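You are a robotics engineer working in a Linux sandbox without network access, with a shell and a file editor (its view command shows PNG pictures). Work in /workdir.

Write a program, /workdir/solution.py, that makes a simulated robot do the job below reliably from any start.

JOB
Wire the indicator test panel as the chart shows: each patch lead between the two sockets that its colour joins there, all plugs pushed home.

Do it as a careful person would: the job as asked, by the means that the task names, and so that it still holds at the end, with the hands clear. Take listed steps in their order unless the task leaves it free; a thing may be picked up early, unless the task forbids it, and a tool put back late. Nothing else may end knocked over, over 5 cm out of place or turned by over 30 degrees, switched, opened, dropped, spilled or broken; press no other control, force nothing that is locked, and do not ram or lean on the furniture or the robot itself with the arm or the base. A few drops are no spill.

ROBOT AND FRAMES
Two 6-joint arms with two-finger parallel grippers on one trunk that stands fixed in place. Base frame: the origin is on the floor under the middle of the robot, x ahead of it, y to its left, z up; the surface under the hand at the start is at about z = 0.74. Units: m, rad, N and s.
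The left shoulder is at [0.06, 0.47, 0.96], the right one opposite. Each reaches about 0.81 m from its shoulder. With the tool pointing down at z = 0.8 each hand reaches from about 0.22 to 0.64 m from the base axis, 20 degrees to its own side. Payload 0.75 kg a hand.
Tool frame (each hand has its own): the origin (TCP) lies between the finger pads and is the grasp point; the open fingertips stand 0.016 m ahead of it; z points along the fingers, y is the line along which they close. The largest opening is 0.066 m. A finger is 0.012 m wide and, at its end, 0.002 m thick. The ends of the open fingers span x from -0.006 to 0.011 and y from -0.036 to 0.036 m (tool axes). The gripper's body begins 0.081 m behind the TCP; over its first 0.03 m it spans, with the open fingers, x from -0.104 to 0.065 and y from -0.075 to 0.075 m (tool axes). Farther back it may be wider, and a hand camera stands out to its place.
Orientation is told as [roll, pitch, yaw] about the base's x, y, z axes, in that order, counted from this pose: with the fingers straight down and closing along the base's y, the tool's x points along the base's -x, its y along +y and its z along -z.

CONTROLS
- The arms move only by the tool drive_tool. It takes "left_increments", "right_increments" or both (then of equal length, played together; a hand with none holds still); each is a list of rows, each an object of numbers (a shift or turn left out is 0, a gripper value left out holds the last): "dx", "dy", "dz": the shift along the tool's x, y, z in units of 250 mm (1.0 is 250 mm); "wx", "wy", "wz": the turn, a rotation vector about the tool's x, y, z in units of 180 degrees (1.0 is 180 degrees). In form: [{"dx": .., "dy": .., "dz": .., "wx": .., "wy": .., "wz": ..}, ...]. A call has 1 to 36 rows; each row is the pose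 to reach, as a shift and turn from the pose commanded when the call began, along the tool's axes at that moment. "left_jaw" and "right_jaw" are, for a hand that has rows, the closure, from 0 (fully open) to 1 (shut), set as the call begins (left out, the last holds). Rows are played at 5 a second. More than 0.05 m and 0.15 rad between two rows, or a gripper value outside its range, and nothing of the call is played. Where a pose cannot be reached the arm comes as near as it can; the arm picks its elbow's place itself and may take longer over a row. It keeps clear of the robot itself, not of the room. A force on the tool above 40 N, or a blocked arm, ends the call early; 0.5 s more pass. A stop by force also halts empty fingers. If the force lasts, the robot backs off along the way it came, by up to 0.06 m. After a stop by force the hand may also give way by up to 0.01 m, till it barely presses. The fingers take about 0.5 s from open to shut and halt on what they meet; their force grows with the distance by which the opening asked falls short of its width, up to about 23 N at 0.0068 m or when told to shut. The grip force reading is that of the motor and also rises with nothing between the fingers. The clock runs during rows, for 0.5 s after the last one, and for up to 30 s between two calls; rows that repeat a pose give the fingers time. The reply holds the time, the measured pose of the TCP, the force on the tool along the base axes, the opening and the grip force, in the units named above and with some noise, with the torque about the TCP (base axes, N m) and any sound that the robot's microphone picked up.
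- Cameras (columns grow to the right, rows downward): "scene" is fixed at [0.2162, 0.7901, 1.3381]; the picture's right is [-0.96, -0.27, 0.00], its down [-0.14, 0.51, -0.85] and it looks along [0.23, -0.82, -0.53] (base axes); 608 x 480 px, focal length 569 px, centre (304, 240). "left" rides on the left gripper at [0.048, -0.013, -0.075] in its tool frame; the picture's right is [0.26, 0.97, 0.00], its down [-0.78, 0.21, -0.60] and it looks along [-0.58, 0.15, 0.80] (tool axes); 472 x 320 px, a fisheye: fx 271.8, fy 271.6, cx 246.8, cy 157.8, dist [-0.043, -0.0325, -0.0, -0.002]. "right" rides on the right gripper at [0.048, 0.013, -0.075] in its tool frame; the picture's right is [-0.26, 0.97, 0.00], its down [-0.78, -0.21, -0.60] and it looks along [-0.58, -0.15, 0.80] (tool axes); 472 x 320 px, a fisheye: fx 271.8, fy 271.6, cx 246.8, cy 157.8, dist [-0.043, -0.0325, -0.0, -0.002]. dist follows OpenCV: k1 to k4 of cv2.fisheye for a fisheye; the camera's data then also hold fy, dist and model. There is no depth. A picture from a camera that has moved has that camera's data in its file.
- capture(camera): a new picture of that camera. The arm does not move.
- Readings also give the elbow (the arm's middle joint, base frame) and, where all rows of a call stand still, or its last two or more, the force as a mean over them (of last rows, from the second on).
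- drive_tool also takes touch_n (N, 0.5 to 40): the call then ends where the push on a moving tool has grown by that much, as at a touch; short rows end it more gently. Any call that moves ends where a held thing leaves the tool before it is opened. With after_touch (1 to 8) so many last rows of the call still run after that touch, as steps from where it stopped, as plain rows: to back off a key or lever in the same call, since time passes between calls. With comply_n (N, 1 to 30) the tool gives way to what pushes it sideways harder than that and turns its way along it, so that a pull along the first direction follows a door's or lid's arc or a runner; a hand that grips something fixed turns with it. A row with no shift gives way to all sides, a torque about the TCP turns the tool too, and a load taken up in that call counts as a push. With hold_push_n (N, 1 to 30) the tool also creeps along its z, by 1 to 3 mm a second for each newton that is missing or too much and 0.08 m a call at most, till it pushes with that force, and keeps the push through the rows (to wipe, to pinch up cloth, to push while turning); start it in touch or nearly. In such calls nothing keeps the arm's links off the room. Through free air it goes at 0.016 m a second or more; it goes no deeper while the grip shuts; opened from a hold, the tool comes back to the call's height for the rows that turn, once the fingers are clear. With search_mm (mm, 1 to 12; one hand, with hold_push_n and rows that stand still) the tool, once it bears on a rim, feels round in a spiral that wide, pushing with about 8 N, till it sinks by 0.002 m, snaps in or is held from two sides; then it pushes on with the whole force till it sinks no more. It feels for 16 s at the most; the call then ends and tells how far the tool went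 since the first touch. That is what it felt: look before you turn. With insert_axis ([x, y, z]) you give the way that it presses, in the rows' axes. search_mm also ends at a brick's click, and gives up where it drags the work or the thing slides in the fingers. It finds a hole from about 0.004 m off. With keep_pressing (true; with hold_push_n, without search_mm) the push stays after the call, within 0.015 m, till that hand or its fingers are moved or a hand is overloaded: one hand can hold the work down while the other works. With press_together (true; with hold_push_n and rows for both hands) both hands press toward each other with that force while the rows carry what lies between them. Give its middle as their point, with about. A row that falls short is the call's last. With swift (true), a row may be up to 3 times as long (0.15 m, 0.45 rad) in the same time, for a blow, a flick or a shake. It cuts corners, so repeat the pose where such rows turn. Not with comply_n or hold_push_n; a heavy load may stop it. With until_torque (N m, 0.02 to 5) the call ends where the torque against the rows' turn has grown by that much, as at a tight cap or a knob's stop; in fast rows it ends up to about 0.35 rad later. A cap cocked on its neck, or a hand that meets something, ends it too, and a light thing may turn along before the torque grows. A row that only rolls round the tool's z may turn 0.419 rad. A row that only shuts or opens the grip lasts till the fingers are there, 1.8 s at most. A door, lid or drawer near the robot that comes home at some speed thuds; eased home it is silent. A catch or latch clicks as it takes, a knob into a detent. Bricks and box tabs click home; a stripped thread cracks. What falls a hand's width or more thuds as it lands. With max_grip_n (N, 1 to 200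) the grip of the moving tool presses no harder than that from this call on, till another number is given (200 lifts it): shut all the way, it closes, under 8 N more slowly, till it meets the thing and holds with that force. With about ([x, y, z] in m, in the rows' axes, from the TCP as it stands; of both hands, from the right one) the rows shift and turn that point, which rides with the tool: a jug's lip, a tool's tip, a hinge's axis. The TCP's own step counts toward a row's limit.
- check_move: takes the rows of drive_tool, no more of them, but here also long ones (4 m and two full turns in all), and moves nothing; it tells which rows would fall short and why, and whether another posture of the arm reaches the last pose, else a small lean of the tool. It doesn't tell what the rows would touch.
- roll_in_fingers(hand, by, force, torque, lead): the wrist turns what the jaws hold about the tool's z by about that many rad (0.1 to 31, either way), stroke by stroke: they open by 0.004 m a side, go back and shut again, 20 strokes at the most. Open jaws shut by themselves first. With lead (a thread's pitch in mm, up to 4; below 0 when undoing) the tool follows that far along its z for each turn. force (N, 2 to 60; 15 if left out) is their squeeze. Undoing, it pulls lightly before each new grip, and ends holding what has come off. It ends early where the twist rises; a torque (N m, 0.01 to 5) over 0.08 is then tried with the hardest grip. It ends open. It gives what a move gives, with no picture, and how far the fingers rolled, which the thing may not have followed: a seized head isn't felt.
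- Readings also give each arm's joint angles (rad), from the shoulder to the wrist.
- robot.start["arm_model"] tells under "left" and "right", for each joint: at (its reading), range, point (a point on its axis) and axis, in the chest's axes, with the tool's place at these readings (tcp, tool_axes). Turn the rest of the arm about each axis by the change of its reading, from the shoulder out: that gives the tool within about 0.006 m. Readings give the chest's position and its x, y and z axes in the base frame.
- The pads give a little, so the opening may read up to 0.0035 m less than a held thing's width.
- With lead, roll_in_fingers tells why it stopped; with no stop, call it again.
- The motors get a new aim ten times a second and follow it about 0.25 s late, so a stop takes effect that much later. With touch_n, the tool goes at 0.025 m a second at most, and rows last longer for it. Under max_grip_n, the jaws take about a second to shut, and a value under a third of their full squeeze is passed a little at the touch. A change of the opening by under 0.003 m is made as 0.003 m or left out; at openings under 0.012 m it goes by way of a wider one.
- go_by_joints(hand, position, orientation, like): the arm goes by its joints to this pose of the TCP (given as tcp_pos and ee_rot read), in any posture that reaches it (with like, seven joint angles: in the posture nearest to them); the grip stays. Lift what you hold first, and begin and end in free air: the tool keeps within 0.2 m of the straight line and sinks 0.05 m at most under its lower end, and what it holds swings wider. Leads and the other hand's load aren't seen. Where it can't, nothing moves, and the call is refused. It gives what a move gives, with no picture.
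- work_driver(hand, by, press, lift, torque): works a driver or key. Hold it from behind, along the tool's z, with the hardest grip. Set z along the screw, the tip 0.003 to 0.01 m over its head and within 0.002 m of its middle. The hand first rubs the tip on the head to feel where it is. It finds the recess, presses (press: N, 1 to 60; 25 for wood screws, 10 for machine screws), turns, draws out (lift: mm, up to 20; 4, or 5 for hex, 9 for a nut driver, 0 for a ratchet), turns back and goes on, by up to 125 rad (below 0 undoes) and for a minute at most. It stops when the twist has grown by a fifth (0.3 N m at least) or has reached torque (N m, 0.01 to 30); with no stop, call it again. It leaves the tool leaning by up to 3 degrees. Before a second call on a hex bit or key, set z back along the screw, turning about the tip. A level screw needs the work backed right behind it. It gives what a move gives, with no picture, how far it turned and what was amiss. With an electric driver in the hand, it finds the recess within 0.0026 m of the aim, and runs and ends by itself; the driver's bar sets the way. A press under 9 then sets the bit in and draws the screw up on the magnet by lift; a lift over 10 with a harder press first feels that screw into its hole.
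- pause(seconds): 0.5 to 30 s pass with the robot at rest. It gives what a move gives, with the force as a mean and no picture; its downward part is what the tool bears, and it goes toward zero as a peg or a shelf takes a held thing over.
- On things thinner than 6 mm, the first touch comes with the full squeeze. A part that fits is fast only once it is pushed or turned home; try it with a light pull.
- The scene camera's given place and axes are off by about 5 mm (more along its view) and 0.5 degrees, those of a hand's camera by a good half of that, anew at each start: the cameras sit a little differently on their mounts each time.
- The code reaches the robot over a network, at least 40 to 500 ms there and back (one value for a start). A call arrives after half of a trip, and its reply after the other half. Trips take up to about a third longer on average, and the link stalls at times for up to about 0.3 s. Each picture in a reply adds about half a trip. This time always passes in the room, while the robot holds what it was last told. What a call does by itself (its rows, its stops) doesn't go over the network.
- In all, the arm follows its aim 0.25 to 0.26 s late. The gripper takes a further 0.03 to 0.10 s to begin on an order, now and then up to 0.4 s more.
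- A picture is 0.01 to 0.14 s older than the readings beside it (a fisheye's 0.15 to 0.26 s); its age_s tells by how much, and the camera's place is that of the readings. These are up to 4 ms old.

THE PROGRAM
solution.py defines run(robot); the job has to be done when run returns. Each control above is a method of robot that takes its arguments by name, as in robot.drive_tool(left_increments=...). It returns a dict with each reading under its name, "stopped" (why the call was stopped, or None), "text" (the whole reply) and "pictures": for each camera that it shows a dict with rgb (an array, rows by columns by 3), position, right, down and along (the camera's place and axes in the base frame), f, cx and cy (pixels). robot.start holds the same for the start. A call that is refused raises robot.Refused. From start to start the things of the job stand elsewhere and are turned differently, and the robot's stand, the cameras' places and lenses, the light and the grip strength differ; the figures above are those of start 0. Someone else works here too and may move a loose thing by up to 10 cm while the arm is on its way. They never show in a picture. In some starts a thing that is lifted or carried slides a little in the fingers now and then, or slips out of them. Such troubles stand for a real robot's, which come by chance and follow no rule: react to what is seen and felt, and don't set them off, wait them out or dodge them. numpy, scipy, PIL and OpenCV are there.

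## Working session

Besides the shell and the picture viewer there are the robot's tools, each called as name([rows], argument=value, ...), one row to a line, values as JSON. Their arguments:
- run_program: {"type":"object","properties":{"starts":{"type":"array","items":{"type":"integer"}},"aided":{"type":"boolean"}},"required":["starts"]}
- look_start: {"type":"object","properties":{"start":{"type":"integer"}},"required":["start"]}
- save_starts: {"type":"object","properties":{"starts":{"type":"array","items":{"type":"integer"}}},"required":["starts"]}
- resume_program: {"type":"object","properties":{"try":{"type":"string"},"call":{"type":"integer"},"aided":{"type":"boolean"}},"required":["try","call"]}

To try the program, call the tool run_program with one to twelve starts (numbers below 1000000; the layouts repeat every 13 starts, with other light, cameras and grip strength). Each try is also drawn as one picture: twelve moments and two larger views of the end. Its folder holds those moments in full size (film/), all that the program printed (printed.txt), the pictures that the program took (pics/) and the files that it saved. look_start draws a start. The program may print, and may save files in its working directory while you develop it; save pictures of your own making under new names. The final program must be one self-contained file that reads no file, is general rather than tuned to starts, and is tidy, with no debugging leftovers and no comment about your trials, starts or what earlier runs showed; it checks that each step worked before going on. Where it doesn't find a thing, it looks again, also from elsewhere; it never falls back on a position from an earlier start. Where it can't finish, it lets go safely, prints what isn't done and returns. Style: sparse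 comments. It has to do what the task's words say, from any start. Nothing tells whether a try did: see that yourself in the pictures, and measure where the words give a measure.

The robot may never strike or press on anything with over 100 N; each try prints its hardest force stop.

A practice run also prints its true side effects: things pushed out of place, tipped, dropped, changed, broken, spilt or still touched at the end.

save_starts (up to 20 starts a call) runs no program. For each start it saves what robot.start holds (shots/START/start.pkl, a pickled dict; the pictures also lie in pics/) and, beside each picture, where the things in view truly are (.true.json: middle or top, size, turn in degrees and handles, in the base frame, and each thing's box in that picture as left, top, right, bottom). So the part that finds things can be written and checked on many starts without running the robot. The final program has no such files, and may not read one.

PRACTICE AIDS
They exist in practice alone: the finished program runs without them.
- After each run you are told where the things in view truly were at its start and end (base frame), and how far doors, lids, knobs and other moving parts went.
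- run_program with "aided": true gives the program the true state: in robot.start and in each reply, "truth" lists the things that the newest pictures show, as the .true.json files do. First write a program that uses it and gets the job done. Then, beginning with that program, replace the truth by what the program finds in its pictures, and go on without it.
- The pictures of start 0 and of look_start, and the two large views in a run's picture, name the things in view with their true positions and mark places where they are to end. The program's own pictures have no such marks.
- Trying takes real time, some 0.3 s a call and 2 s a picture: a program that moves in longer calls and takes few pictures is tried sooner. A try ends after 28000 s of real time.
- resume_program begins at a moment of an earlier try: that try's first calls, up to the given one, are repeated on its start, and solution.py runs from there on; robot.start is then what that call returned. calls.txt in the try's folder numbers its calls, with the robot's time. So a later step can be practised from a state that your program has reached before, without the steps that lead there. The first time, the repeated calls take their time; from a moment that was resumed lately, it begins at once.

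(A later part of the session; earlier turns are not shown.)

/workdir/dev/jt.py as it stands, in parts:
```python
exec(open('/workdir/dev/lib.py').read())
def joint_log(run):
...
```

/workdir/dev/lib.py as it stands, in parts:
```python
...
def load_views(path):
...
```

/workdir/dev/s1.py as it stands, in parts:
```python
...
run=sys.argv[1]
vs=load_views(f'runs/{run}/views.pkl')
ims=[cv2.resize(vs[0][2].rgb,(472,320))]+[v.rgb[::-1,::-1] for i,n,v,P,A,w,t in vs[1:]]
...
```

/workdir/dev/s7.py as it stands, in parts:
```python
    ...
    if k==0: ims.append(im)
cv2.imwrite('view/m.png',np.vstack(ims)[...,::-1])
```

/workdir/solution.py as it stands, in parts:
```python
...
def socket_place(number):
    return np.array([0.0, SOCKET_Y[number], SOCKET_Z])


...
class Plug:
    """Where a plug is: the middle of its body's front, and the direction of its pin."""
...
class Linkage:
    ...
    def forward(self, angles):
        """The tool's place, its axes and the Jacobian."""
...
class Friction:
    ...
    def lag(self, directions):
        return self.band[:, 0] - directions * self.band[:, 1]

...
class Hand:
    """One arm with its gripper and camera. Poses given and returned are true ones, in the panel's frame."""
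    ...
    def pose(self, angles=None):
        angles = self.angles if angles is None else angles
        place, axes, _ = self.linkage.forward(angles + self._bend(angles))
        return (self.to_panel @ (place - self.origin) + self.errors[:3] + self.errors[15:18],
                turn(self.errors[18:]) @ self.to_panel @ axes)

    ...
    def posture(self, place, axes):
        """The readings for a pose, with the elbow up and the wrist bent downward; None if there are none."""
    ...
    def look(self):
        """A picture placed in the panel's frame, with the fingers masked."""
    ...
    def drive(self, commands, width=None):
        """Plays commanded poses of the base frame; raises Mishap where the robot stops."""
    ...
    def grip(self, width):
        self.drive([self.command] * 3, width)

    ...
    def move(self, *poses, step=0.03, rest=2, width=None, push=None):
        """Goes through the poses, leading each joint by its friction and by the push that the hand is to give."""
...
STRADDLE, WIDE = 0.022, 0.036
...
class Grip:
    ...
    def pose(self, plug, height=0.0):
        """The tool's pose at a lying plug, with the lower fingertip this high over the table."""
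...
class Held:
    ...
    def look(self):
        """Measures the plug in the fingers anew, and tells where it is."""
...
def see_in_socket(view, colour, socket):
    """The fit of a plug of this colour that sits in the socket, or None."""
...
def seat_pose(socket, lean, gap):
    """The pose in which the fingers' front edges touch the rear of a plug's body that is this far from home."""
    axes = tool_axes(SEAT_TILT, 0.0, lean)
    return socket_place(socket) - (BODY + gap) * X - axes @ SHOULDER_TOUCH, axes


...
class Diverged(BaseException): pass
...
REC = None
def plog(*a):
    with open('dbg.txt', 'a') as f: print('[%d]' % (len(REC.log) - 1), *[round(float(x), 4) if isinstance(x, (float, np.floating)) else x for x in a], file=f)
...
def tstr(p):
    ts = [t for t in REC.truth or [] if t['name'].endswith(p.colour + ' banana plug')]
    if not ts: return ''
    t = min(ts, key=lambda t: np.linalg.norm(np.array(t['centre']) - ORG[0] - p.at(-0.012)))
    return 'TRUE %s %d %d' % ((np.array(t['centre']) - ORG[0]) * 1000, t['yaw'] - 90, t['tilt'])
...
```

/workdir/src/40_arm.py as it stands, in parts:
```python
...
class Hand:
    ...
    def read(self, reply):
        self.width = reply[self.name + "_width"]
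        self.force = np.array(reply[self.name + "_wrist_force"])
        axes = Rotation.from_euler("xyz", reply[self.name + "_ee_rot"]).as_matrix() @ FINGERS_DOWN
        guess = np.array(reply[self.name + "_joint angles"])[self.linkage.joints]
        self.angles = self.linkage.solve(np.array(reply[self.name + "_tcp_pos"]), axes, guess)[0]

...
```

```bash
cd /workdir; grep -v "stops so far" runs/011_start17/dbg.txt | awk -F'[][]' '$2>=395 && $2<=419' | grep -E "lying|held|grip|seen green" | cut -c1-170; cat > dev/cu.py <<'E'
exec(open('/workdir/dev/lib.py').read())
run=sys.argv[1]; want=[int(a) for a in sys.argv[2:]]
vs={v[0]:v for v in load_views(f'runs/{run}/views.pkl')}
ims=[]
for i in want:
    j=min(vs,key=lambda k:abs(k-i)); v=vs[j][2]; im=v.rgb.copy()
    edge=cv2.morphologyEx(v.clear,cv2.MORPH_GRADIENT,np.ones((2,2)))>0; im[edge]=im[edge]//2+np.array([0,0,127],np.uint8)
    im=np.ascontiguousarray(im[::-1,::-1]); cv2.putText(im,str(j),(5,15),0,0.5,(255,0,255)); ims.append(im)
c=3 if len(ims)>4 or len(ims)==3 else 2
while len(ims)%c: ims.append(0*ims[0])
cv2.imwrite('view/m.png',np.vstack([np.hstack(ims[i:i+c]) for i in range(0,len(ims),c)])[...,::-1])
E
python3 dev/cu.py 011_start17 404 407 419 59 91 219
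```

```text
[395] seen green [-76.6  18.1] 58 51 0.013 {'b': 0.51} TRUE [-74.8   9.8   9. ] 54 79
[397]   lying [-77.5  18.6   6.2] 50.7884 0.87 41 TRUE [-74.8   9.8   9. ] 54 79
[399]   lying [-77.   18.7   6.1] 51.1369 0.73 37 TRUE [-74.8   9.8   9. ] 54 79
[401]   lying [-76.8  19.    5.9] 51.1364 0.65 33 TRUE [-74.8   9.8   9. ] 54 79
[404]   lying [-76.1  19.8   5.5] 50.1521 0.59 30 TRUE [-74.8   9.8   9. ] 53 79
[404]   before grip [ 3.3  0.3 12.2]
[405]   grip 0.0115
[407]   held tip [-61.5  42.2  40.7] mid [-80.   21.3  43.3] yp [48.5 -5.3] x [0.3 0.4 1. ] 0.86 25 2.0 TRUE [-77.8  11.8  46. ] 50 80
[409]   held tip [ -66.8 -104.3   64.9] mid [ -94.7 -103.4   66.4] yp [-2.  -3.1] x [0.6 0.7 0.2] 0.93 27 1.9 TRUE [ -92.8 -112.2   69. ] 2 81
[411]   held tip [ -32.2 -107.7   37.6] mid [ -60.2 -107.5   37.5] yp [-0.4  0.2] x [0.6 0.7 0.3] 0.9 26 1.9 TRUE [ -58.8 -116.2   40. ] 2 84
[413]   held tip [ -17.  -106.7   40.5] mid [ -45.  -106.9   40.3] yp [0.3 0.4] x [0.6 0.7 0.3] 0.9 27 1.9 TRUE [ -43.8 -115.2   43. ] 3 84
[415]   held tip [  -9.3 -106.    39.8] mid [ -37.3 -106.2   39.8] yp [ 0.4 -0. ] x [0.6 0.7 0.3] 0.9 27 1.9 TRUE [ -35.8 -114.2   42. ] 3 83
[417]   held tip [  -3.3 -105.6   40.1] mid [ -31.3 -105.8   40.1] yp [0.4 0. ] x [0.5 0.7 0.3] 0.93 28 1.9 TRUE [ -29.8 -114.2   43. ] 3 83
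[419]   held tip [  -2.5 -107.3   40.9] mid [ -30.5 -107.2   40.8] yp [-0.2  0.1] x [0.6 0.6 0.3] 0.9 27 1.9 TRUE [ -28.8 -115.2   43. ] 3 83
```

View /workdir/view/m.png

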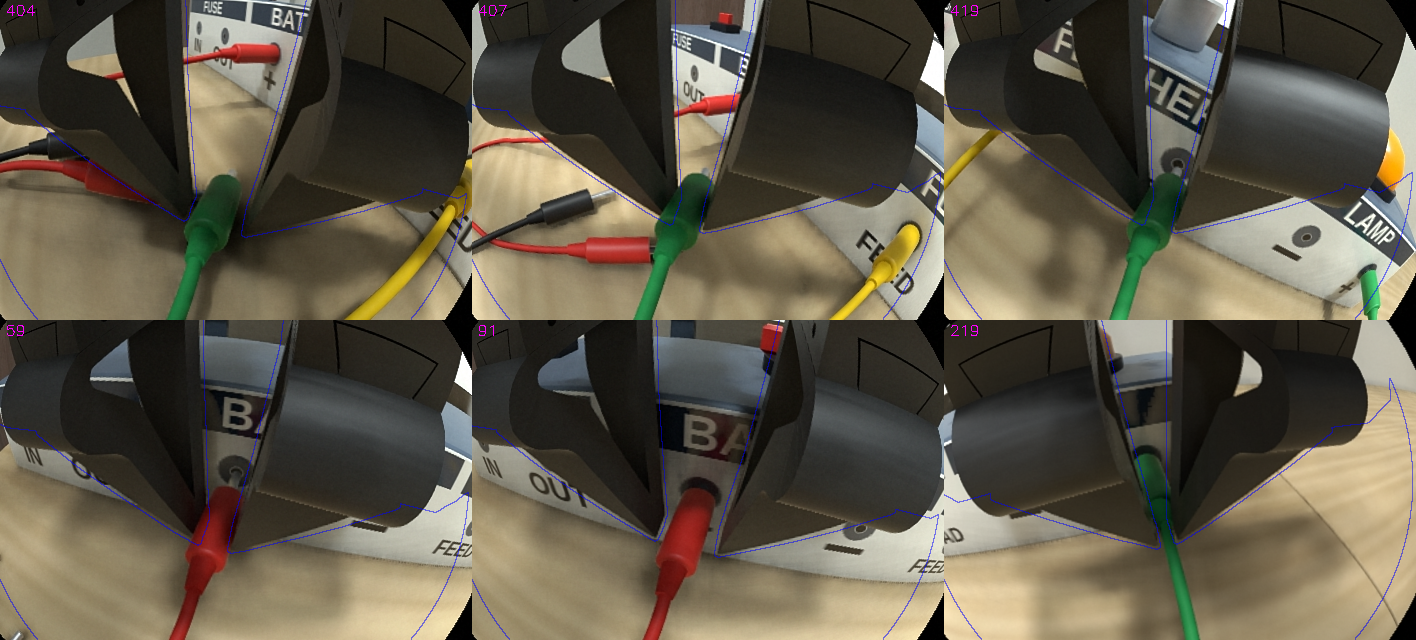

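```bash
cd /workdir; cat > dev/exp.sh <<'E'
#!/bin/bash
# exp.sh run call file : the run's own program up to that call, then experiment(hand...) from the file
cd /workdir
grep -v "^RESUME = " runs/$1/solution.py > solution.py
cat $3 >> solution.py
cat >> solution.py <<F

RESUME = ('/workdir/runs/$1/log.pkl', $2)
_drive = Hand.drive
def _patched(self, *a, **k):
    r = _drive(self, *a, **k)
    if len(REC.log) - 1 == $2:
        open('dbg.txt', 'w').close(); experiment(self); raise Diverged()
    return r
Hand.drive = _patched
F
python3 -c "import solution"
E
chmod +x dev/exp.sh; sed -n 215,220p runs/011_start17/calls.txt | cut -c1-200; grep -E "^\[(21[0-7])\]" runs/011_start17/dbg.txt | grep -v "stops so" | cut -c1-150
cat > dev/x1.py <<'E'
def loaded(hand, place, axes, forces):
    angles = hand.posture(place, axes); J = hand.linkage.forward(angles)[2][:3]
    return [hand.linkage.forward(angles + J.T @ f / STIFF - hand.friction.lag(hand.directions))[:2] for f in forces]
STIFF = np.array([230.0, 130.0, 350.0, 65.0, 90.0, 20.0])
def experiment(hand):
    socket = 7; home, axes = seat_pose(socket, 0.0, 0.0)
    for F in (8, 11, 14, 17, 20, 23):
        left = (home - hand.pose()[0])[0]
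        t = np.arange(20); amp = 4.0 * np.minimum(1, np.minimum(t + 1, 19 - t) / 3)
        forces = np.column_stack([np.full(20, F), amp * np.sin(t * 2 * np.pi / 6.5), 1.3 * amp * np.sin(t * 2 * np.pi / 10)])
        hand.drive(loaded(hand, home - (left - 0.002) * X, axes, forces))
        plog('wiggle', F, (home - hand.pose()[0]) * 1000, hand.force, hand.width, tstr(Plug('', socket_place(socket), X)))
        if 'snap' in REC.log[-1][2]['text']: break
    hand.move(hand.pose(), push=0 * X); hand.grip(STRADDLE); see_in_socket(hand.look(), 'green', socket)
E
dev/exp.sh 011_start17 217 dev/x1.py
```

```text
215 280.6 s drive_tool
216 280.8 s capture
217 283.2 s drive_tool
218 284.5 s drive_tool
219 284.7 s capture
220 286.3 s drive_tool
[210]   socket 7 gap 4.8341 [0.4 0.3] [-0.5  0.7] 1.0 51 TRUE [ -13.8 -259.2   40. ] -1 90
[211]   go r [ -52.6 -251.5   49.8] err [-0.3 -0.5  0.3] [-0.1 -0.3  0.2] F [11.6  9.4 -4.9] w 0.0215
[213]   go r [ -47.6 -251.5   49.8] err [-1.3  0.8  1.5] [ 0.1 -0.2 -0.1] F [-10.7  -8.1   2.9] w 0.0215
[215]   go r [ -44.6 -251.5   49.8] err [ 0.4  1.  -0.3] [ 0.1 -0.1 -0.2] F [-10.4  -9.3   2.1] w 0.0215
```

resume_program(try="011_start17", call=217, aided=true)

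```text
start 17: the program ran to its end; ended at 325 s after 8 calls; force stops 0; side effects: none; picture: runs/012_start17/film.png
truly, at the start (base frame, m): red patch lead middle [0.317, 0.243, 0.742]; red banana plug middle [0.448, 0.212, 0.746], turned 64.0 degrees; red banana plug middle [0.427, 0.165, 0.746], turned 64.0 degrees; yellow patch lead middle [0.314, -0.017, 0.742]; yellow banana plug middle [0.448, -0.032, 0.746], turned 72.0 degrees; yellow banana plug middle [0.432, -0.082, 0.746], turned 72.0 degrees; black patch lead middle [0.309, 0.346, 0.742]; black banana plug middle [0.45, 0.336, 0.746], turned 83.0 degrees; black banana plug middle [0.423, 0.291, 0.746], turned 76.0 degrees; green patch lead middle [0.312, 0.095, 0.742]; green banana plug middle [0.447, 0.091, 0.746], turned 78.0 degrees; green banana plug middle [0.436, 0.041, 0.746], turned 78.0 degrees
truly, at the end (base frame, m): red patch lead middle [0.382, 0.233, 0.751]; red banana plug middle [0.54, 0.212, 0.78], turned 90.0 degrees; red banana plug middle [0.448, 0.145, 0.747], turned 71.0 degrees; yellow patch lead middle [0.314, -0.017, 0.742]; yellow banana plug middle [0.448, -0.032, 0.746], turned 72.0 degrees; yellow banana plug middle [0.432, -0.082, 0.746], turned 72.0 degrees; black patch lead middle [0.316, 0.256, 0.743]; black banana plug middle [0.452, 0.338, 0.747], turned 101.0 degrees; black banana plug middle [0.44, 0.184, 0.747], turned 87.0 degrees; green patch lead middle [0.386, -0.071, 0.752]; green banana plug middle [0.45, 0.092, 0.747], turned 137.0 degrees; green banana plug middle [0.54, -0.147, 0.78], turned 90.0 degrees
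```

```bash
cd /workdir; cat $(ls -td runs/*/ | head -1)dbg.txt | tail -20 | cut -c1-200
```

```text
[218] wiggle 8 [ 5.8 -1.1  2.9] [-14.2  -6.9  -0.5] 0.0075 TRUE [ -13.8 -259.2   40. ] -1 91
[219] wiggle 11 [ 5.  -1.   3.2] [-18.7  -6.7   1.5] 0.0075 TRUE [ -13.8 -259.2   40. ] -1 91
[220] wiggle 14 [ 4.7 -1.   3.2] [-20.2  -4.8   3.6] 0.0075 TRUE [ -12.8 -259.2   40. ] -1 91
[221] wiggle 17 [ 3.6 -1.1  2.7] [-17.1  -3.    1.9] 0.0075 TRUE [ -11.8 -259.2   40. ] -1 90
[222] TEXT ['heard: snap']
[222] wiggle 20 [ 0.5 -0.2  2.3] [-18.2  -2.   -0.9] 0.0075 TRUE [  -8.8 -259.2   40. ] 0 90
[223]   go r [ -36.2 -251.3   47.4] err [-0.4 -0.2 -0.2] [-0.   0.2 -0.2] F [-10.7  -8.6   1.4] w 0.0075
[225]   socket 7 gap -0.3252 [0.1 0.3] [0.2 0.6] 0.96 49 TRUE [  -8.8 -260.2   40. ] 0 90
```

```bash
cd /workdir; ls; ls dev runs; wc -l src/*.py; cat dev/build.sh dev/exp.sh; df -h . | tail -1
```

```text
dev
pics
runs
shots
solution.py
src
start0
view
dev:
build.sh
cam.py
cu.py
e1.py
e2.py
e3.py
e4.py
e5.py
e6.py
e7.py
exp.sh
explib.py
finger.pkl
fit_finger.py
hook.py
ins.py
joints.py
jt.py
jt2.py
lib.py
mont.py
panelfits.pkl
plot.py
s1.py
s2.py
s3.py
s4.py
s5.py
s6.py
s7.py
s8.py
s9.py
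t1.py
t2.py
t2b.py
t3.py
t4.py
t5.py
t6.py
t7.py
t8.py
t9.py
t_bundle.py
t_col.py
t_joint.py
t_joint2.py
t_panel.py
t_steps.py
t_x.py
x1.py

runs:
002_start0
003_start1
003_start10
003_start2
003_start4
003_start5
003_start9
004_start1
005_start1
006_start1
007_start1
008_start1
009_start1
010_start13
010_start14
010_start15
010_start16
010_start17
010_start18
010_start19
010_start20
010_start21
010_start22
010_start23
010_start24
011_start14
011_start17
012_start17
  160 src/10_geom.py
  163 src/20_panel.py
   42 src/25_chart.py
   87 src/30_plug.py
   86 src/35_table.py
  278 src/40_arm.py
  194 src/50_work.py
  142 src/60_plan.py
  159 src/70_job.py
 1311 total
#!/bin/bash
# build.sh "extra files" [run call]
cd /workdir
cat src/*.py $1 dev/hook.py > solution.py
if [ -n "$2" ]; then echo "RESUME = ('/workdir/runs/$2/log.pkl', $3)" >> solution.py; else echo "RESUME = None" >> solution.py; fi
python3 -c "import solution"
#!/bin/bash
# exp.sh run call file : the run's own program up to that call, then experiment(hand...) from the file
cd /workdir
grep -v "^RESUME = " runs/$1/solution.py > solution.py
cat $3 >> solution.py
cat >> solution.py <<F

RESUME = ('/workdir/runs/$1/log.pkl', $2)
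_drive = Hand.drive
def _patched(self, *a, **k):
    r = _drive(self, *a, **k)
    if len(REC.log) - 1 == $2:
        open('dbg.txt', 'w').close(); experiment(self); raise Diverged()
    return r
Hand.drive = _patched
F
python3 -c "import solution"
/dev/vda        252G  2.7G   79G   4% /
```

```bash
cd /workdir; cat src/10_geom.py src/20_panel.py src/25_chart.py
```

```text
"""Wires the indicator test panel as its chart shows.

All work is done in the panel's frame: origin on the table under the middle of the socket face,
x into the panel, y to the left, z up. The printed face serves as a marker from which the hand
cameras learn where the hands truly are.
"""
import copy
import functools
import itertools

import cv2
import numpy as np
from scipy.linalg import block_diag
from scipy.ndimage import gaussian_filter1d
from scipy.spatial.transform import Rotation

X, Y, Z = np.eye(3)
FINGERS_DOWN = np.diag([-1.0, 1.0, -1.0])


def turn(vector):
    return Rotation.from_rotvec(vector).as_matrix()


def turn_between(start, end):
    return Rotation.from_matrix(end @ start.T).as_rotvec()


def unit(v):
    v = np.asarray(v, float)
    return v / (np.linalg.norm(v, axis=-1, keepdims=True) + 1e-12)


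def variances(*spreads):
    return np.diag(np.hstack(spreads) ** 2)


def heading(yaw):
    return np.array([np.cos(yaw), np.sin(yaw), 0.0])


def wrap(angle):
    return (angle + np.pi) % (2 * np.pi) - np.pi


def tool_axes(tilt, yaw=0.0, lean=0.0):
    """Fingers tilted forward along the heading yaw, the hand leaning about that heading."""
    return turn(Z * yaw) @ turn(X * lean) @ turn(-Y * tilt) @ FINGERS_DOWN


def plane_grid(origin, across, down, columns, rows):
    return origin + columns[None, :, None] * across + rows[:, None, None] * down


class View:
    """One picture with its camera."""

    def __init__(self, picture):
        self.rgb = np.ascontiguousarray(picture["rgb"], np.uint8)
        self.position = np.array(picture["position"], float)
        u, _, vt = np.linalg.svd(np.column_stack([picture[k] for k in ("right", "down", "along")]))
        self.axes = u @ vt
        self.focal = np.array([picture["f"], picture.get("fy", picture["f"])], float)
        self.centre = np.array([picture["cx"], picture["cy"]], float)
        self.dist = np.array(picture["dist"], float) if picture.get("model") == "fisheye" else None
        self.clear = np.ones(self.rgb.shape[:2], np.uint8)
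        if self.dist is not None:
            rows, columns = np.indices(self.clear.shape)
            radius = np.hypot(columns - self.centre[0], rows - self.centre[1])
            self.clear[radius > 0.9 * self.focal[0]] = 0

    def placed(self, position, axes):
        view = copy.copy(self)
        view.position, view.axes = position, axes
        return view

    def _stretch(self, angle):
        k, a2 = self.dist, angle * angle
        return 1 + a2 * (k[0] + a2 * (k[1] + a2 * (k[2] + a2 * k[3])))

    def project(self, points):
        v = (np.asarray(points) - self.position) @ self.axes
        if self.dist is None:
            return v[..., :2] / np.maximum(v[..., 2:], 1e-3) * self.focal + self.centre
        radius = np.hypot(v[..., 0], v[..., 1]) + 1e-12
        angle = np.minimum(np.arctan2(radius, v[..., 2]), 1.3)
        return v[..., :2] * (angle * self._stretch(angle) / radius)[..., None] * self.focal + self.centre

    def pick(self, image, pixels, smooth=True, border=cv2.BORDER_CONSTANT):
        pixels = np.asarray(pixels, np.float32)
        grid = pixels if pixels.ndim == 3 else pixels.reshape(1, -1, 2)
        values = cv2.remap(image, grid, None, cv2.INTER_LINEAR if smooth else cv2.INTER_NEAREST, borderMode=border)
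        return values.reshape(pixels.shape[:-1] + image.shape[2:])

    def sees(self, pixels):
        return self.pick(self.clear, pixels, smooth=False) > 0

    def rectify(self, points, image=None):
        """The picture at a grid of points, and where these are in sight."""
        pixels = self.project(points)
        return self.pick(self.rgb if image is None else image, pixels, border=cv2.BORDER_REPLICATE), self.sees(pixels)

    def outline(self, points, tangents, outwards):
        """Pixels of edge points, and the edge's normals there on the side of the outward directions."""
        pixels = self.project(points)
        along = unit(self.project(points + 1e-4 * tangents) - pixels)
        normals = np.column_stack([along[:, 1], -along[:, 0]])
        side = ((self.project(points + 1e-4 * outwards) - pixels) * normals).sum(1)
        return pixels, normals * np.sign(side)[:, None]


def find_edges(view, image, pixels, normals, reach):
    """Offset and height of the best rise of the image along each normal."""
    steps = np.arange(-reach - 2, reach + 2.01, 0.5)
    profile = view.pick(image, pixels[:, None] + normals[:, None] * steps[:, None], border=cv2.BORDER_REPLICATE)
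    slope = 2 * gaussian_filter1d(profile, 1.5, axis=1, order=1)
    nearness = 1 - 0.4 * (steps / (reach + 1)) ** 2
    best = np.argmax((slope * nearness)[:, 3:-3], axis=1) + 3
    a, b, c = (slope[np.arange(len(best)), best + k] for k in (-1, 0, 1))
    peaked = (b >= a - 0.02 * abs(b)) & (b >= c - 0.02 * abs(b))
    fraction = np.clip(0.5 * (a - c) / np.minimum(a - 2 * b + c, -1e-9), -1, 1)
    return steps[best] + 0.5 * fraction, np.where(peaked, b, 0.0)


class EdgeFit:
    """Moves a model's outline onto the edges of an image that is brighter outside it.

    outline(x) gives pixels and normals; prior and cov are what is known of x beforehand.
    """

    def __init__(self, view, image, outline, prior, cov, reaches, least, start=None, weights=1.0, noise=0.6):
        prior, spread = np.asarray(prior, float), np.linalg.cholesky(cov)
        x = prior.copy() if start is None else np.array(start, float)
        for reach in reaches:
            pixels, normals = outline(x)
            offsets, heights = find_edges(view, image, pixels, normals, reach)
            self.visible = view.sees(pixels) & view.sees(pixels + 2 * normals) & view.sees(pixels - 2 * normals)
            found = self.visible & (heights > least) & view.sees(pixels + normals * offsets[:, None])
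            slopes = np.column_stack([((outline(x + 1e-3 * d)[0] - pixels) * normals).sum(1) * 1e3
                                      for d in spread.T])
            known, step, scale = np.linalg.solve(spread, x - prior), np.zeros(len(x)), max(0.5, reach / 4)
            for _ in range(6):
                misses = offsets - slopes @ step
                weight = found * weights / (1 + (misses / scale) ** 2) ** 2 / max(noise, scale) ** 2
                normal = (slopes.T * weight) @ slopes + np.eye(len(x))
                step = np.linalg.solve(normal, (slopes.T * weight) @ offsets - known)
            x = x + spread @ step
        self.x = x
        self.misses = offsets - slopes @ step
        self.inliers = found & (np.abs(self.misses) < 1.0)
        self.share = self.inliers.sum() / max(1, self.visible.sum())
        self.cov = spread @ np.linalg.inv(normal) @ spread.T
        self.surprise = np.linalg.norm(known + step)


def edge_points(start, end, outward, count):
    start, end = np.array(start, float), np.array(end, float)
    points = start + (end - start) * ((np.arange(count) + 0.5) / count)[:, None]
    return np.stack([points, np.tile(unit(end - start), (count, 1)), np.tile(outward, (count, 1))], axis=1)


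# ---------------------------------------------------------------- the panel

PANEL_HALF, FACE_LOW, FACE_HIGH = 0.289, 0.0033, 0.077
GROUP_Y = 0.145 * np.array([1.5, 0.5, -0.5, -1.5])
SOCKET_Y = (GROUP_Y[:, None] + [0.034, -0.034]).ravel()
SOCKET_Z, DISC_RADIUS = 0.04, 0.00805
BAND_HALF, BAND_LOW, BAND_HIGH = 0.068, 0.0577, 0.0749
SOCKET_NAMES = ["FUSE IN", "FUSE OUT", "BATTERY +", "BATTERY -", "FLASHER FEED", "FLASHER LOAD", "LAMP -", "LAMP +"]
# Sizes of the printed words: the groups' titles, and the labels under the sockets.
TITLE_WIDTHS = (0.046, 0.084, 0.083, 0.052)
LABEL_SIZES = ((0.02, 0.015), (0.045, 0.015), (0.012, 0.013), (0.02, 0.005),
               (0.047, 0.012), (0.047, 0.012), (0.02, 0.005), (0.012, 0.013))


def socket_place(number):
    return np.array([0.0, SOCKET_Y[number], SOCKET_Z])


def face_edges():
    """Points, tangents and directions from dark to light on the printed face."""
    parts = []
    for y in GROUP_Y:
        left, right = y + BAND_HALF, y - BAND_HALF
        parts.append(edge_points([0, left, BAND_LOW], [0, right, BAND_LOW], -Z, 26))
        parts.append(edge_points([0, left, BAND_HIGH], [0, right, BAND_HIGH], Z, 14))
        for end, outward in ((left, Y), (right, -Y)):
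            parts.append(edge_points([0, end, BAND_LOW + 0.002], [0, end, BAND_HIGH - 0.002], outward, 5))
    for number in range(len(SOCKET_Y)):
        angles = np.linspace(0, 2 * np.pi, 16, endpoint=False)
        radial = np.outer(np.cos(angles), Y) + np.outer(np.sin(angles), Z)
        parts.append(np.stack([socket_place(number) + DISC_RADIUS * radial, np.cross(X, radial), radial], axis=1))
    parts.append(edge_points([0, PANEL_HALF, FACE_LOW], [0, -PANEL_HALF, FACE_LOW], Z, 80))
    return np.concatenate(parts).transpose(1, 0, 2)


FACE_EDGES = face_edges()
FACE_CELL = 0.0025


def contrast(image, seen):
    """Brightness against that of the surroundings; zero where nothing is seen."""
    seen = seen.astype(np.float32)
    level = np.log(image.astype(np.float32) + 15)
    near, wide = (cv2.GaussianBlur(level * seen, (0, 0), s) / (cv2.GaussianBlur(seen, (0, 0), s) + 1e-3) for s in (0.9, 5))
    return np.clip(near - wide, -0.5, 0.5) * seen


def face_pattern():
    y, z = np.meshgrid(np.arange(0.30, -0.3001, -FACE_CELL), np.arange(0.083, -0.0021, -FACE_CELL))
    shade = np.where((z > FACE_LOW) & (z < FACE_HIGH) & (np.abs(y) < PANEL_HALF), 190.0, 120.0)
    for middle, width in zip(GROUP_Y, TITLE_WIDTHS):
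        shade[(np.abs(y - middle) < BAND_HALF) & (z > BAND_LOW) & (z < BAND_HIGH)] = 55
        shade[(np.abs(y - middle) < width / 2) & (z > BAND_LOW + 0.002) & (z < BAND_HIGH - 0.002)] = 110
    for middle, (width, height) in zip(SOCKET_Y, LABEL_SIZES):
        shade[np.hypot(y - middle, z - SOCKET_Z) < DISC_RADIUS] = 80
        shade[(np.abs(y - middle) < width / 2) & (z < 0.027) & (z > 0.027 - height)] = 115
    return contrast(shade, np.ones(shade.shape))


FACE_PATTERN = face_pattern()


def search_face(view, span):
    """Likely corrections (shift, turn) of the camera's pose, the best first. span: x, y, z and yaw."""
    reach_y, reach_z = (FACE_CELL * np.ceil(s / FACE_CELL) for s in span[1:3])
    columns = np.arange(-0.30 - reach_y, 0.3001 + reach_y, FACE_CELL)
    rows = np.arange(-0.083 - reach_z, 0.0021 + reach_z, FACE_CELL)
    grid = plane_grid(np.zeros(3), -Y, -Z, columns, rows)
    blue = np.ascontiguousarray(view.rgb[..., 2])

    def around(reach, step):
        return step * np.arange(-int(reach / step), int(reach / step) + 1)

    found = []
    step = float(np.clip(-0.05 * view.position[0], 0.006, 0.015))
    for depth, roll, yaw in itertools.product(around(span[0], step), (-0.04, 0.0, 0.04), around(span[3], 0.05)):
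        rotation = np.array([roll, 0.0, yaw])
        image, seen = view.placed(view.position + depth * X, turn(rotation) @ view.axes).rectify(grid, blue)
        score = cv2.matchTemplate(contrast(image, seen), FACE_PATTERN, cv2.TM_CCORR)
        score -= 0.35 * cv2.matchTemplate(seen.astype(np.float32), FACE_PATTERN ** 2, cv2.TM_CCORR)
        _, best, _, (column, row) = cv2.minMaxLoc(score)
        found.append((best, np.array([depth, column * FACE_CELL - reach_y, row * FACE_CELL - reach_z]), rotation))
    return sorted(found, key=lambda f: -f[0])


def fit_face(view, pivot, cov, start, reaches):
    """Fits a shift and a turn about the pivot that put the camera where it truly is."""
    def outline(x):
        rotation = turn(x[3:6])
        moved = view.placed(pivot + x[:3] + rotation @ (view.position - pivot), rotation @ view.axes)
        pixels, normals = moved.outline(*FACE_EDGES)
        return pixels + x[6] * normals, normals

    blue = view.rgb[..., 2].astype(np.float32)
    least = max(3.0, 0.025 * np.percentile(blue, 85))
    return EdgeFit(view, blue, outline, np.zeros(7), block_diag(cov, 0.15 ** 2), reaches, least, start=np.r_[start, 0.0])


def face_found(fit):
    on_sides = np.abs(FACE_EDGES[1][:, 2]) > 0.7
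    return fit.inliers.sum() >= 18 and fit.share > 0.55 and (fit.inliers & on_sides).sum() >= 4


def locate_by_face(view, pivot, cov, span):
    """The fit of the face in this view, or None; span is how far off the camera's pose may be."""
    fits = [fit_face(view, pivot, cov, np.zeros(6), (7, 4, 2, 1.5))] if span[1] < 0.04 else []
    if not (fits and face_found(fits[0]) and fits[0].share > 0.8):
        for _, shift, rotation in search_face(view, span)[:3]:
            start = np.r_[shift + (np.eye(3) - turn(rotation)) @ (view.position - pivot), rotation]
            fits.append(fit_face(view, pivot, cov, start, (6, 4, 3, 2, 1.5)))
    return max(filter(face_found, fits), key=lambda f: f.inliers.sum(), default=None)


# ---------------------------------------------------------------- the fingers

# One finger in the tool frame, with y counted outward from its tip's inner face.
TIP_NEAR, TIP_FAR = np.array([0.008, 0.0003, 0.017]), np.array([-0.0018, 0.0, 0.0159])
FINGER_FAR, FINGER_BACK = np.array([-0.015, 0.0035, -0.02]), np.array([0.0117, 0.0119, -0.005])
FINGER_PARTS = [
    np.array([TIP_NEAR, TIP_FAR, [-0.029, 0.007, -0.058], [-0.02, 0.03, -0.058], [0.018, 0.03, -0.04], [0.019, 0.006, -0.045]]),
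    np.array([[x, y, z] for x, z in ((0.018, -0.044), (0.025, -0.05), (0.027, -0.057), (0.02, -0.07), (-0.02, -0.07))
              for y in (0.007, 0.03)]),
]


def both_fingers(points, width):
    return [(np.asarray(points) + [0, width / 2, 0]) * [1, side, 1] for side in (1, -1)]


def finger_mask(view, width, margin=3):
    """Where the fingers are in a view that is placed in the tool frame."""
    mask = np.zeros(view.clear.shape, np.uint8)
    for part in FINGER_PARTS:
        for corners in both_fingers(part, width):
            for trio in itertools.combinations(corners, 3):
                rim = np.concatenate([np.linspace(trio[i - 1], trio[i], 6) for i in range(3)])
                cv2.fillPoly(mask, [np.round(view.project(rim)).astype(np.int32)], 1)
    return cv2.dilate(mask, cv2.getStructuringElement(cv2.MORPH_ELLIPSE, (2 * margin + 1,) * 2)) > 0


def fit_mount(view, brightest, width):
    """The camera's true place in the tool frame, from the outline of the open fingers."""
    inside = np.array([0.005, 0.003, 0.005])
    edges = np.concatenate([edge_points(a + 0.1 * (b - a), b - 0.1 * (b - a), (a + b) / 2 - inside, count) for a, b, count in
                            ((TIP_FAR, FINGER_FAR, 14), (TIP_NEAR, TIP_FAR, 8), (FINGER_BACK, TIP_NEAR, 12))])
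    points = np.concatenate(both_fingers(edges[:, 0], width))
    tangents = np.concatenate(both_fingers(edges[:, 1], 0))
    pixels = view.project(points)
    along = unit(view.project(points + 1e-4 * tangents) - pixels)
    normals = np.column_stack([along[:, 1], -along[:, 0]])
    middles = np.repeat(view.project(np.array(both_fingers(inside, width))), len(edges), axis=0)
    normals *= np.sign(((pixels - middles) * normals).sum(1))[:, None]

    def outline(x):
        return view.placed(view.position + x, view.axes).project(points), normals

    image = np.minimum(brightest, np.percentile(brightest, 60)).astype(np.float32)
    fits = [EdgeFit(view, image, outline, np.zeros(3), variances([0.005] * 3), (20, 14, 8, 4, 2), 6.0, start=start)
            for start in (np.zeros(3), 0.006 * X, -0.006 * X)]
    best = max(fits, key=lambda f: f.share)
    return (view.position + best.x, best.share)



# ---------------------------------------------------------------- the chart

COLOURS = ("red", "yellow", "green", "black")
CHART_INKS = np.array([[0.85, 0.25, 0.25], [1.0, 0.85, 0.3], [0.3, 0.7, 0.42], [0.27, 0.27, 0.27]])
CHART_MIDDLE, CHART_LEAN, CHART_CELL = np.array([0.15, 0.0, 0.24]), 0.5, 0.0015


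def disc(radius):
    return cv2.getStructuringElement(cv2.MORPH_ELLIPSE, (2 * radius + 1,) * 2)


def peaks(score, least, apart):
    """Columns and rows of the local maxima, the highest first."""
    rows, columns = np.nonzero((score == cv2.dilate(score, disc(apart))) & (score > least))
    order = np.argsort(-score[rows, columns])
    return np.column_stack([columns[order], rows[order]])


def read_chart(view):
    """The colours of the chart's row of dots, one for each socket from the left, or None."""
    grid = plane_grid(CHART_MIDDLE, -Y, -turn(Y * CHART_LEAN) @ Z,
                      np.arange(-0.33, 0.33, CHART_CELL), np.arange(-0.16, 0.16, CHART_CELL))
    image, seen = view.rectify(grid)
    image = cv2.GaussianBlur(image.astype(np.float32), (0, 0), 1.0)
    tint = image / (cv2.blur(cv2.dilate(image, disc(12)), (15, 15)) + 1)
    ink = 1 - tint.min(axis=2)
    solid = cv2.GaussianBlur(cv2.erode(ink, disc(2)), (0, 0), 1.0) - cv2.medianBlur((255 * ink).astype(np.uint8), 19) / np.float32(255)
    dots = peaks(solid * seen, 0.15, 7)[:80]
    strengths = solid[dots[:, 1], dots[:, 0]]
    shares = (SOCKET_Y[0] - SOCKET_Y) / (SOCKET_Y[0] - SOCKET_Y[-1])
    best, answer = 0.0, None
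    for first, last in itertools.permutations(dots, 2):
        if not (0.24 < (last - first)[0] * CHART_CELL < 0.4 and abs((last - first)[1]) < 0.15 * (last - first)[0]):
            continue
        gaps = np.linalg.norm(first + shares[:, None, None] * (last - first) - dots, axis=2)
        row = gaps.argmin(axis=1)
        colours = [COLOURS[np.linalg.norm(CHART_INKS - tint[r, c], axis=1).argmin()] for c, r in dots[row]]
        if gaps.min(axis=1).max() < 6 and sorted(colours) == sorted(COLOURS * 2) and strengths[row].sum() > best:
            best, answer = strengths[row].sum(), colours
    return answer
```

```bash
cd /workdir; cat src/30_plug.py src/35_table.py
```

```text
# ---------------------------------------------------------------- the plugs

PIN, BODY, RELIEF = 0.016, 0.029, 0.011
RADIUS, ROUNDING, RELIEF_RADII = 0.0062, 0.0003, (0.0042, 0.0026)
LYING_Z = 0.0064


class Plug:
    """Where a plug is: the middle of its body's front, and the direction of its pin."""

    def __init__(self, colour, front, axis):
        self.colour, self.front, self.axis = colour, np.array(front, float), unit(axis)

    def at(self, ahead):
        return self.front + ahead * self.axis

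    @property
    def yaw(self):
        return np.arctan2(self.axis[1], self.axis[0])

    @property
    def middle(self):
        return self.at(-BODY / 2)

    def near(self, other, distance):
        return np.linalg.norm(self.middle - other.middle) < distance

    def carried(self, place, axes):
        """From the frame of a tool at this pose to the frame that the pose is given in."""
        return Plug(self.colour, place + axes @ self.front, axes @ self.axis)

    def seen_from(self, place, axes):
        return self.carried(-axes.T @ place, axes.T)


def backdrop(rgb, colour):
    """An image that is dark where it has the colour."""
    r, g, b = np.moveaxis(rgb.astype(np.float32), -1, 0)
    return {"black": np.minimum(r, 130), "red": 1.35 * g - r, "green": r - g, "yellow": 1.6 * b - (r + g) / 2}[colour]


def plug_contour(camera_ahead):
    """Rows of (way ahead, radius, angle from the camera's side, end) for a plug's outline; end is 0 along the sides."""
    rows = []
    for side in (1, -1):
        rows += [(-share * BODY, RADIUS, side, 0) for share in np.linspace(0.08, 0.92, 10)]
        rows += [(-BODY - share * RELIEF, np.interp(share, (0, 1), RELIEF_RADII), side, 0) for share in np.linspace(0.4, 0.9, 5)]
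    beyond_front, beyond_rear = np.pi * (camera_ahead > 0), np.pi * (camera_ahead < -BODY)
    rows += [(-ROUNDING, RADIUS - ROUNDING, angle + beyond_front, 1) for angle in np.linspace(-1.3, 1.3, 15)]
    rows += [(ROUNDING - BODY, RADIUS - ROUNDING, angle + beyond_rear, -1) for angle in (-1.35, -1.2, -1.05, 1.05, 1.2, 1.35)]
    return np.array(rows).T


def plug_outline(view, plug, contour):
    ahead, radius, angle, end = contour
    offset = view.position - plug.front
    toward = offset - (offset @ plug.axis) * plug.axis
    taper = np.where(ahead < -BODY, (RELIEF_RADII[0] - RELIEF_RADII[1]) / RELIEF, 0.0)
    grazing = np.arccos(np.clip((radius - taper * (ahead - offset @ plug.axis)) / np.linalg.norm(toward), -1, 1))
    angle = np.where(end == 0, angle * grazing, angle)
    radial = np.outer(np.cos(angle), unit(toward)) + np.outer(np.sin(angle), np.cross(plug.axis, unit(toward)))
    points = plug.front + np.outer(ahead, plug.axis) + radius[:, None] * radial
    tangents = np.where(end[:, None] == 0, plug.axis + taper[:, None] * radial, np.cross(plug.axis, radial))
    normals = unit(np.cross(points - view.position, tangents))
    normals *= np.sign((normals * (0.3 * radial + np.outer(end, plug.axis))).sum(1))[:, None]
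    return view.outline(points + ROUNDING * np.abs(end)[:, None] * normals, tangents, normals)


def fit_plug(view, guess, spreads, pivot=-BODY / 2, reaches=(10, 6, 3, 2, 1.5), start=None):
    """Fits a plug's outline. spreads: how far it may be off along itself, sideways, up, in yaw and in pitch."""
    side = unit(np.cross(Z, guess.axis))
    frame = np.column_stack([guess.axis, side, np.cross(guess.axis, side)])
    contour = plug_contour((view.position - guess.front) @ guess.axis)

    def moved(x):
        axis = unit(frame @ [1, x[3], x[4]])
        return Plug(guess.colour, guess.at(pivot) + frame @ x[:3] - pivot * axis, axis)

    def outline(x):
        pixels, normals = plug_outline(view, moved(x), contour)
        return pixels + x[5] * normals, normals

    fit = EdgeFit(view, backdrop(view.rgb, guess.colour), outline, np.zeros(6), variances(spreads, 0.2), reaches, 2.5, start=start)
    fit.plug, fit.on_front = moved(fit.x), contour[3] > 0
    return fit


# ---------------------------------------------------------------- the table

TABLE_CELL = 0.0015
TABLE = plane_grid(LYING_Z * Z, -Y, -X, np.arange(-0.5, 0.5, TABLE_CELL), np.arange(0.004, 0.4, TABLE_CELL))


def table_cells(points):
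    offset = (TABLE[0, 0] - points) / TABLE_CELL
    return offset[..., [1, 0]].astype(np.float32)


def plug_template(yaw):
    span = TABLE_CELL * np.arange(-24, 25)
    offsets = plane_grid(np.zeros(3), -Y, -X, span, span)
    ahead, aside = offsets @ heading(yaw) - BODY / 2, np.abs(offsets @ heading(yaw + np.pi / 2))
    body = (ahead < 0) & (ahead > -BODY) & (aside < 0.0052)
    relief = (ahead <= -BODY) & (ahead > -0.047) & (aside < 0.0025)
    around = (ahead < 0.014) & (ahead > -0.047) & (aside < 0.013) & \
        ((aside > 0.0085) | (ahead > 0.005) | ((ahead < -BODY - 0.004) & (aside > 0.0055)))
    template = (body | relief) / (body | relief).sum() - around / around.sum()
    return cv2.GaussianBlur(template.astype(np.float32), (0, 0), 0.6)


TEMPLATE_YAWS = np.linspace(-np.pi, np.pi, 32, endpoint=False)
TEMPLATES = [plug_template(yaw) for yaw in TEMPLATE_YAWS]


class TableView:
    """A view laid onto the table: how much each place has of each lead's colour."""

    def __init__(self, view):
        self.view = view
        image, seen = view.rectify(TABLE)
        rays = TABLE - view.position
        self.range = np.linalg.norm(rays, axis=2)
        self.seen = seen & (self.range < 0.42) & (-rays[..., 2] > 0.4 * self.range)
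        image = image.astype(np.float32) + 4
        wood = self.seen & (image[..., 0] > 1.1 * image[..., 2]) & (image[..., 1] > 50)
        r, g, b = np.moveaxis(image / (np.median(image[wood], axis=0) if wood.any() else 255), -1, 0)
        bright = np.maximum(r, g)
        ground = np.clip(cv2.blur(cv2.morphologyEx(bright, cv2.MORPH_CLOSE, disc(10)), (7, 7)), 0.45, 1.1)
        shares = {"red": (r - g) / (r + 0.1), "green": (g - r) / (g + 0.1), "yellow": (np.minimum(r, g) - b) / (g + 0.1),
                  "black": 0.95 - bright / ground}
        self.colours = {name: np.clip((share - 0.12) / 0.3, 0, 1) * self.seen for name, share in shares.items()}
        self.colours["black"] *= 1 - np.maximum(self.colours["red"], self.colours["green"])

    def plugs(self, colour):
        """Fits of the plugs of this colour that lie in view."""
        amount = self.colours[colour].astype(np.float32)
        padded = np.pad(amount, 30)
        fits = []
        for column, row in peaks(cv2.GaussianBlur(amount, (0, 0), 3.5), 0.42, 7)[:12]:
            scores = np.array([cv2.matchTemplate(padded[row:row + 61, column:column + 61], t, cv2.TM_CCORR) for t in TEMPLATES])
            index, down, across = np.unravel_index(scores.argmax(), scores.shape)
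            if scores.max() < 0.35:
                continue
            middle = TABLE[row, column] - TABLE_CELL * np.array([down - 6, across - 6, 0])
            axis = heading(TEMPLATE_YAWS[index])
            fit = max((fit_plug(self.view, Plug(colour, middle + way * axis * BODY / 2, way * axis), (0.004, 0.003, 0.001, 0.12, 0.03),
                                reaches=(5, 3, 2, 1.5)) for way in (1, -1)), key=lambda f: f.inliers.sum())
            fit.score = scores.max()
            if not any(fit.plug.near(other.plug, 0.009) for other in fits):
                fits.append(fit)
        return fits

    def clutter(self, plug, back):
        """For each colour, how much of it lies where the fingers would take the plug."""
        side = np.cross(Z, plug.axis)
        grid = plane_grid(plug.at(-back), side, plug.axis, np.arange(-0.015, 0.0151, 0.001), np.arange(-0.009, 0.0091, 0.001))
        aside = np.abs((grid[0] - plug.front) @ side)
        ray = self.view.position - plug.middle
        beside = aside > RADIUS * np.hypot(1, ray @ side / ray[2]) + 0.0025
        amounts = {}
        for colour, amount in self.colours.items():
            patch = cv2.remap(amount.astype(np.float32), table_cells(grid), None, cv2.INTER_LINEAR)
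            amounts[colour] = float(np.clip(2.5 * patch[:, beside | (colour != plug.colour)] - 0.9, 0, 1).max(axis=1).mean())
        return amounts


def merged_clutter(tables):
    """Where anything lies on the table, each place from the nearest view; 1 where nothing was seen."""
    nearest = np.argmin([np.where(t.seen, t.range, np.inf) for t in tables], axis=0)
    taken = np.array([np.where(t.seen, np.max(list(t.colours.values()), axis=0), 1) for t in tables], np.float32)
    return np.take_along_axis(taken, nearest[None], axis=0)[0]
```

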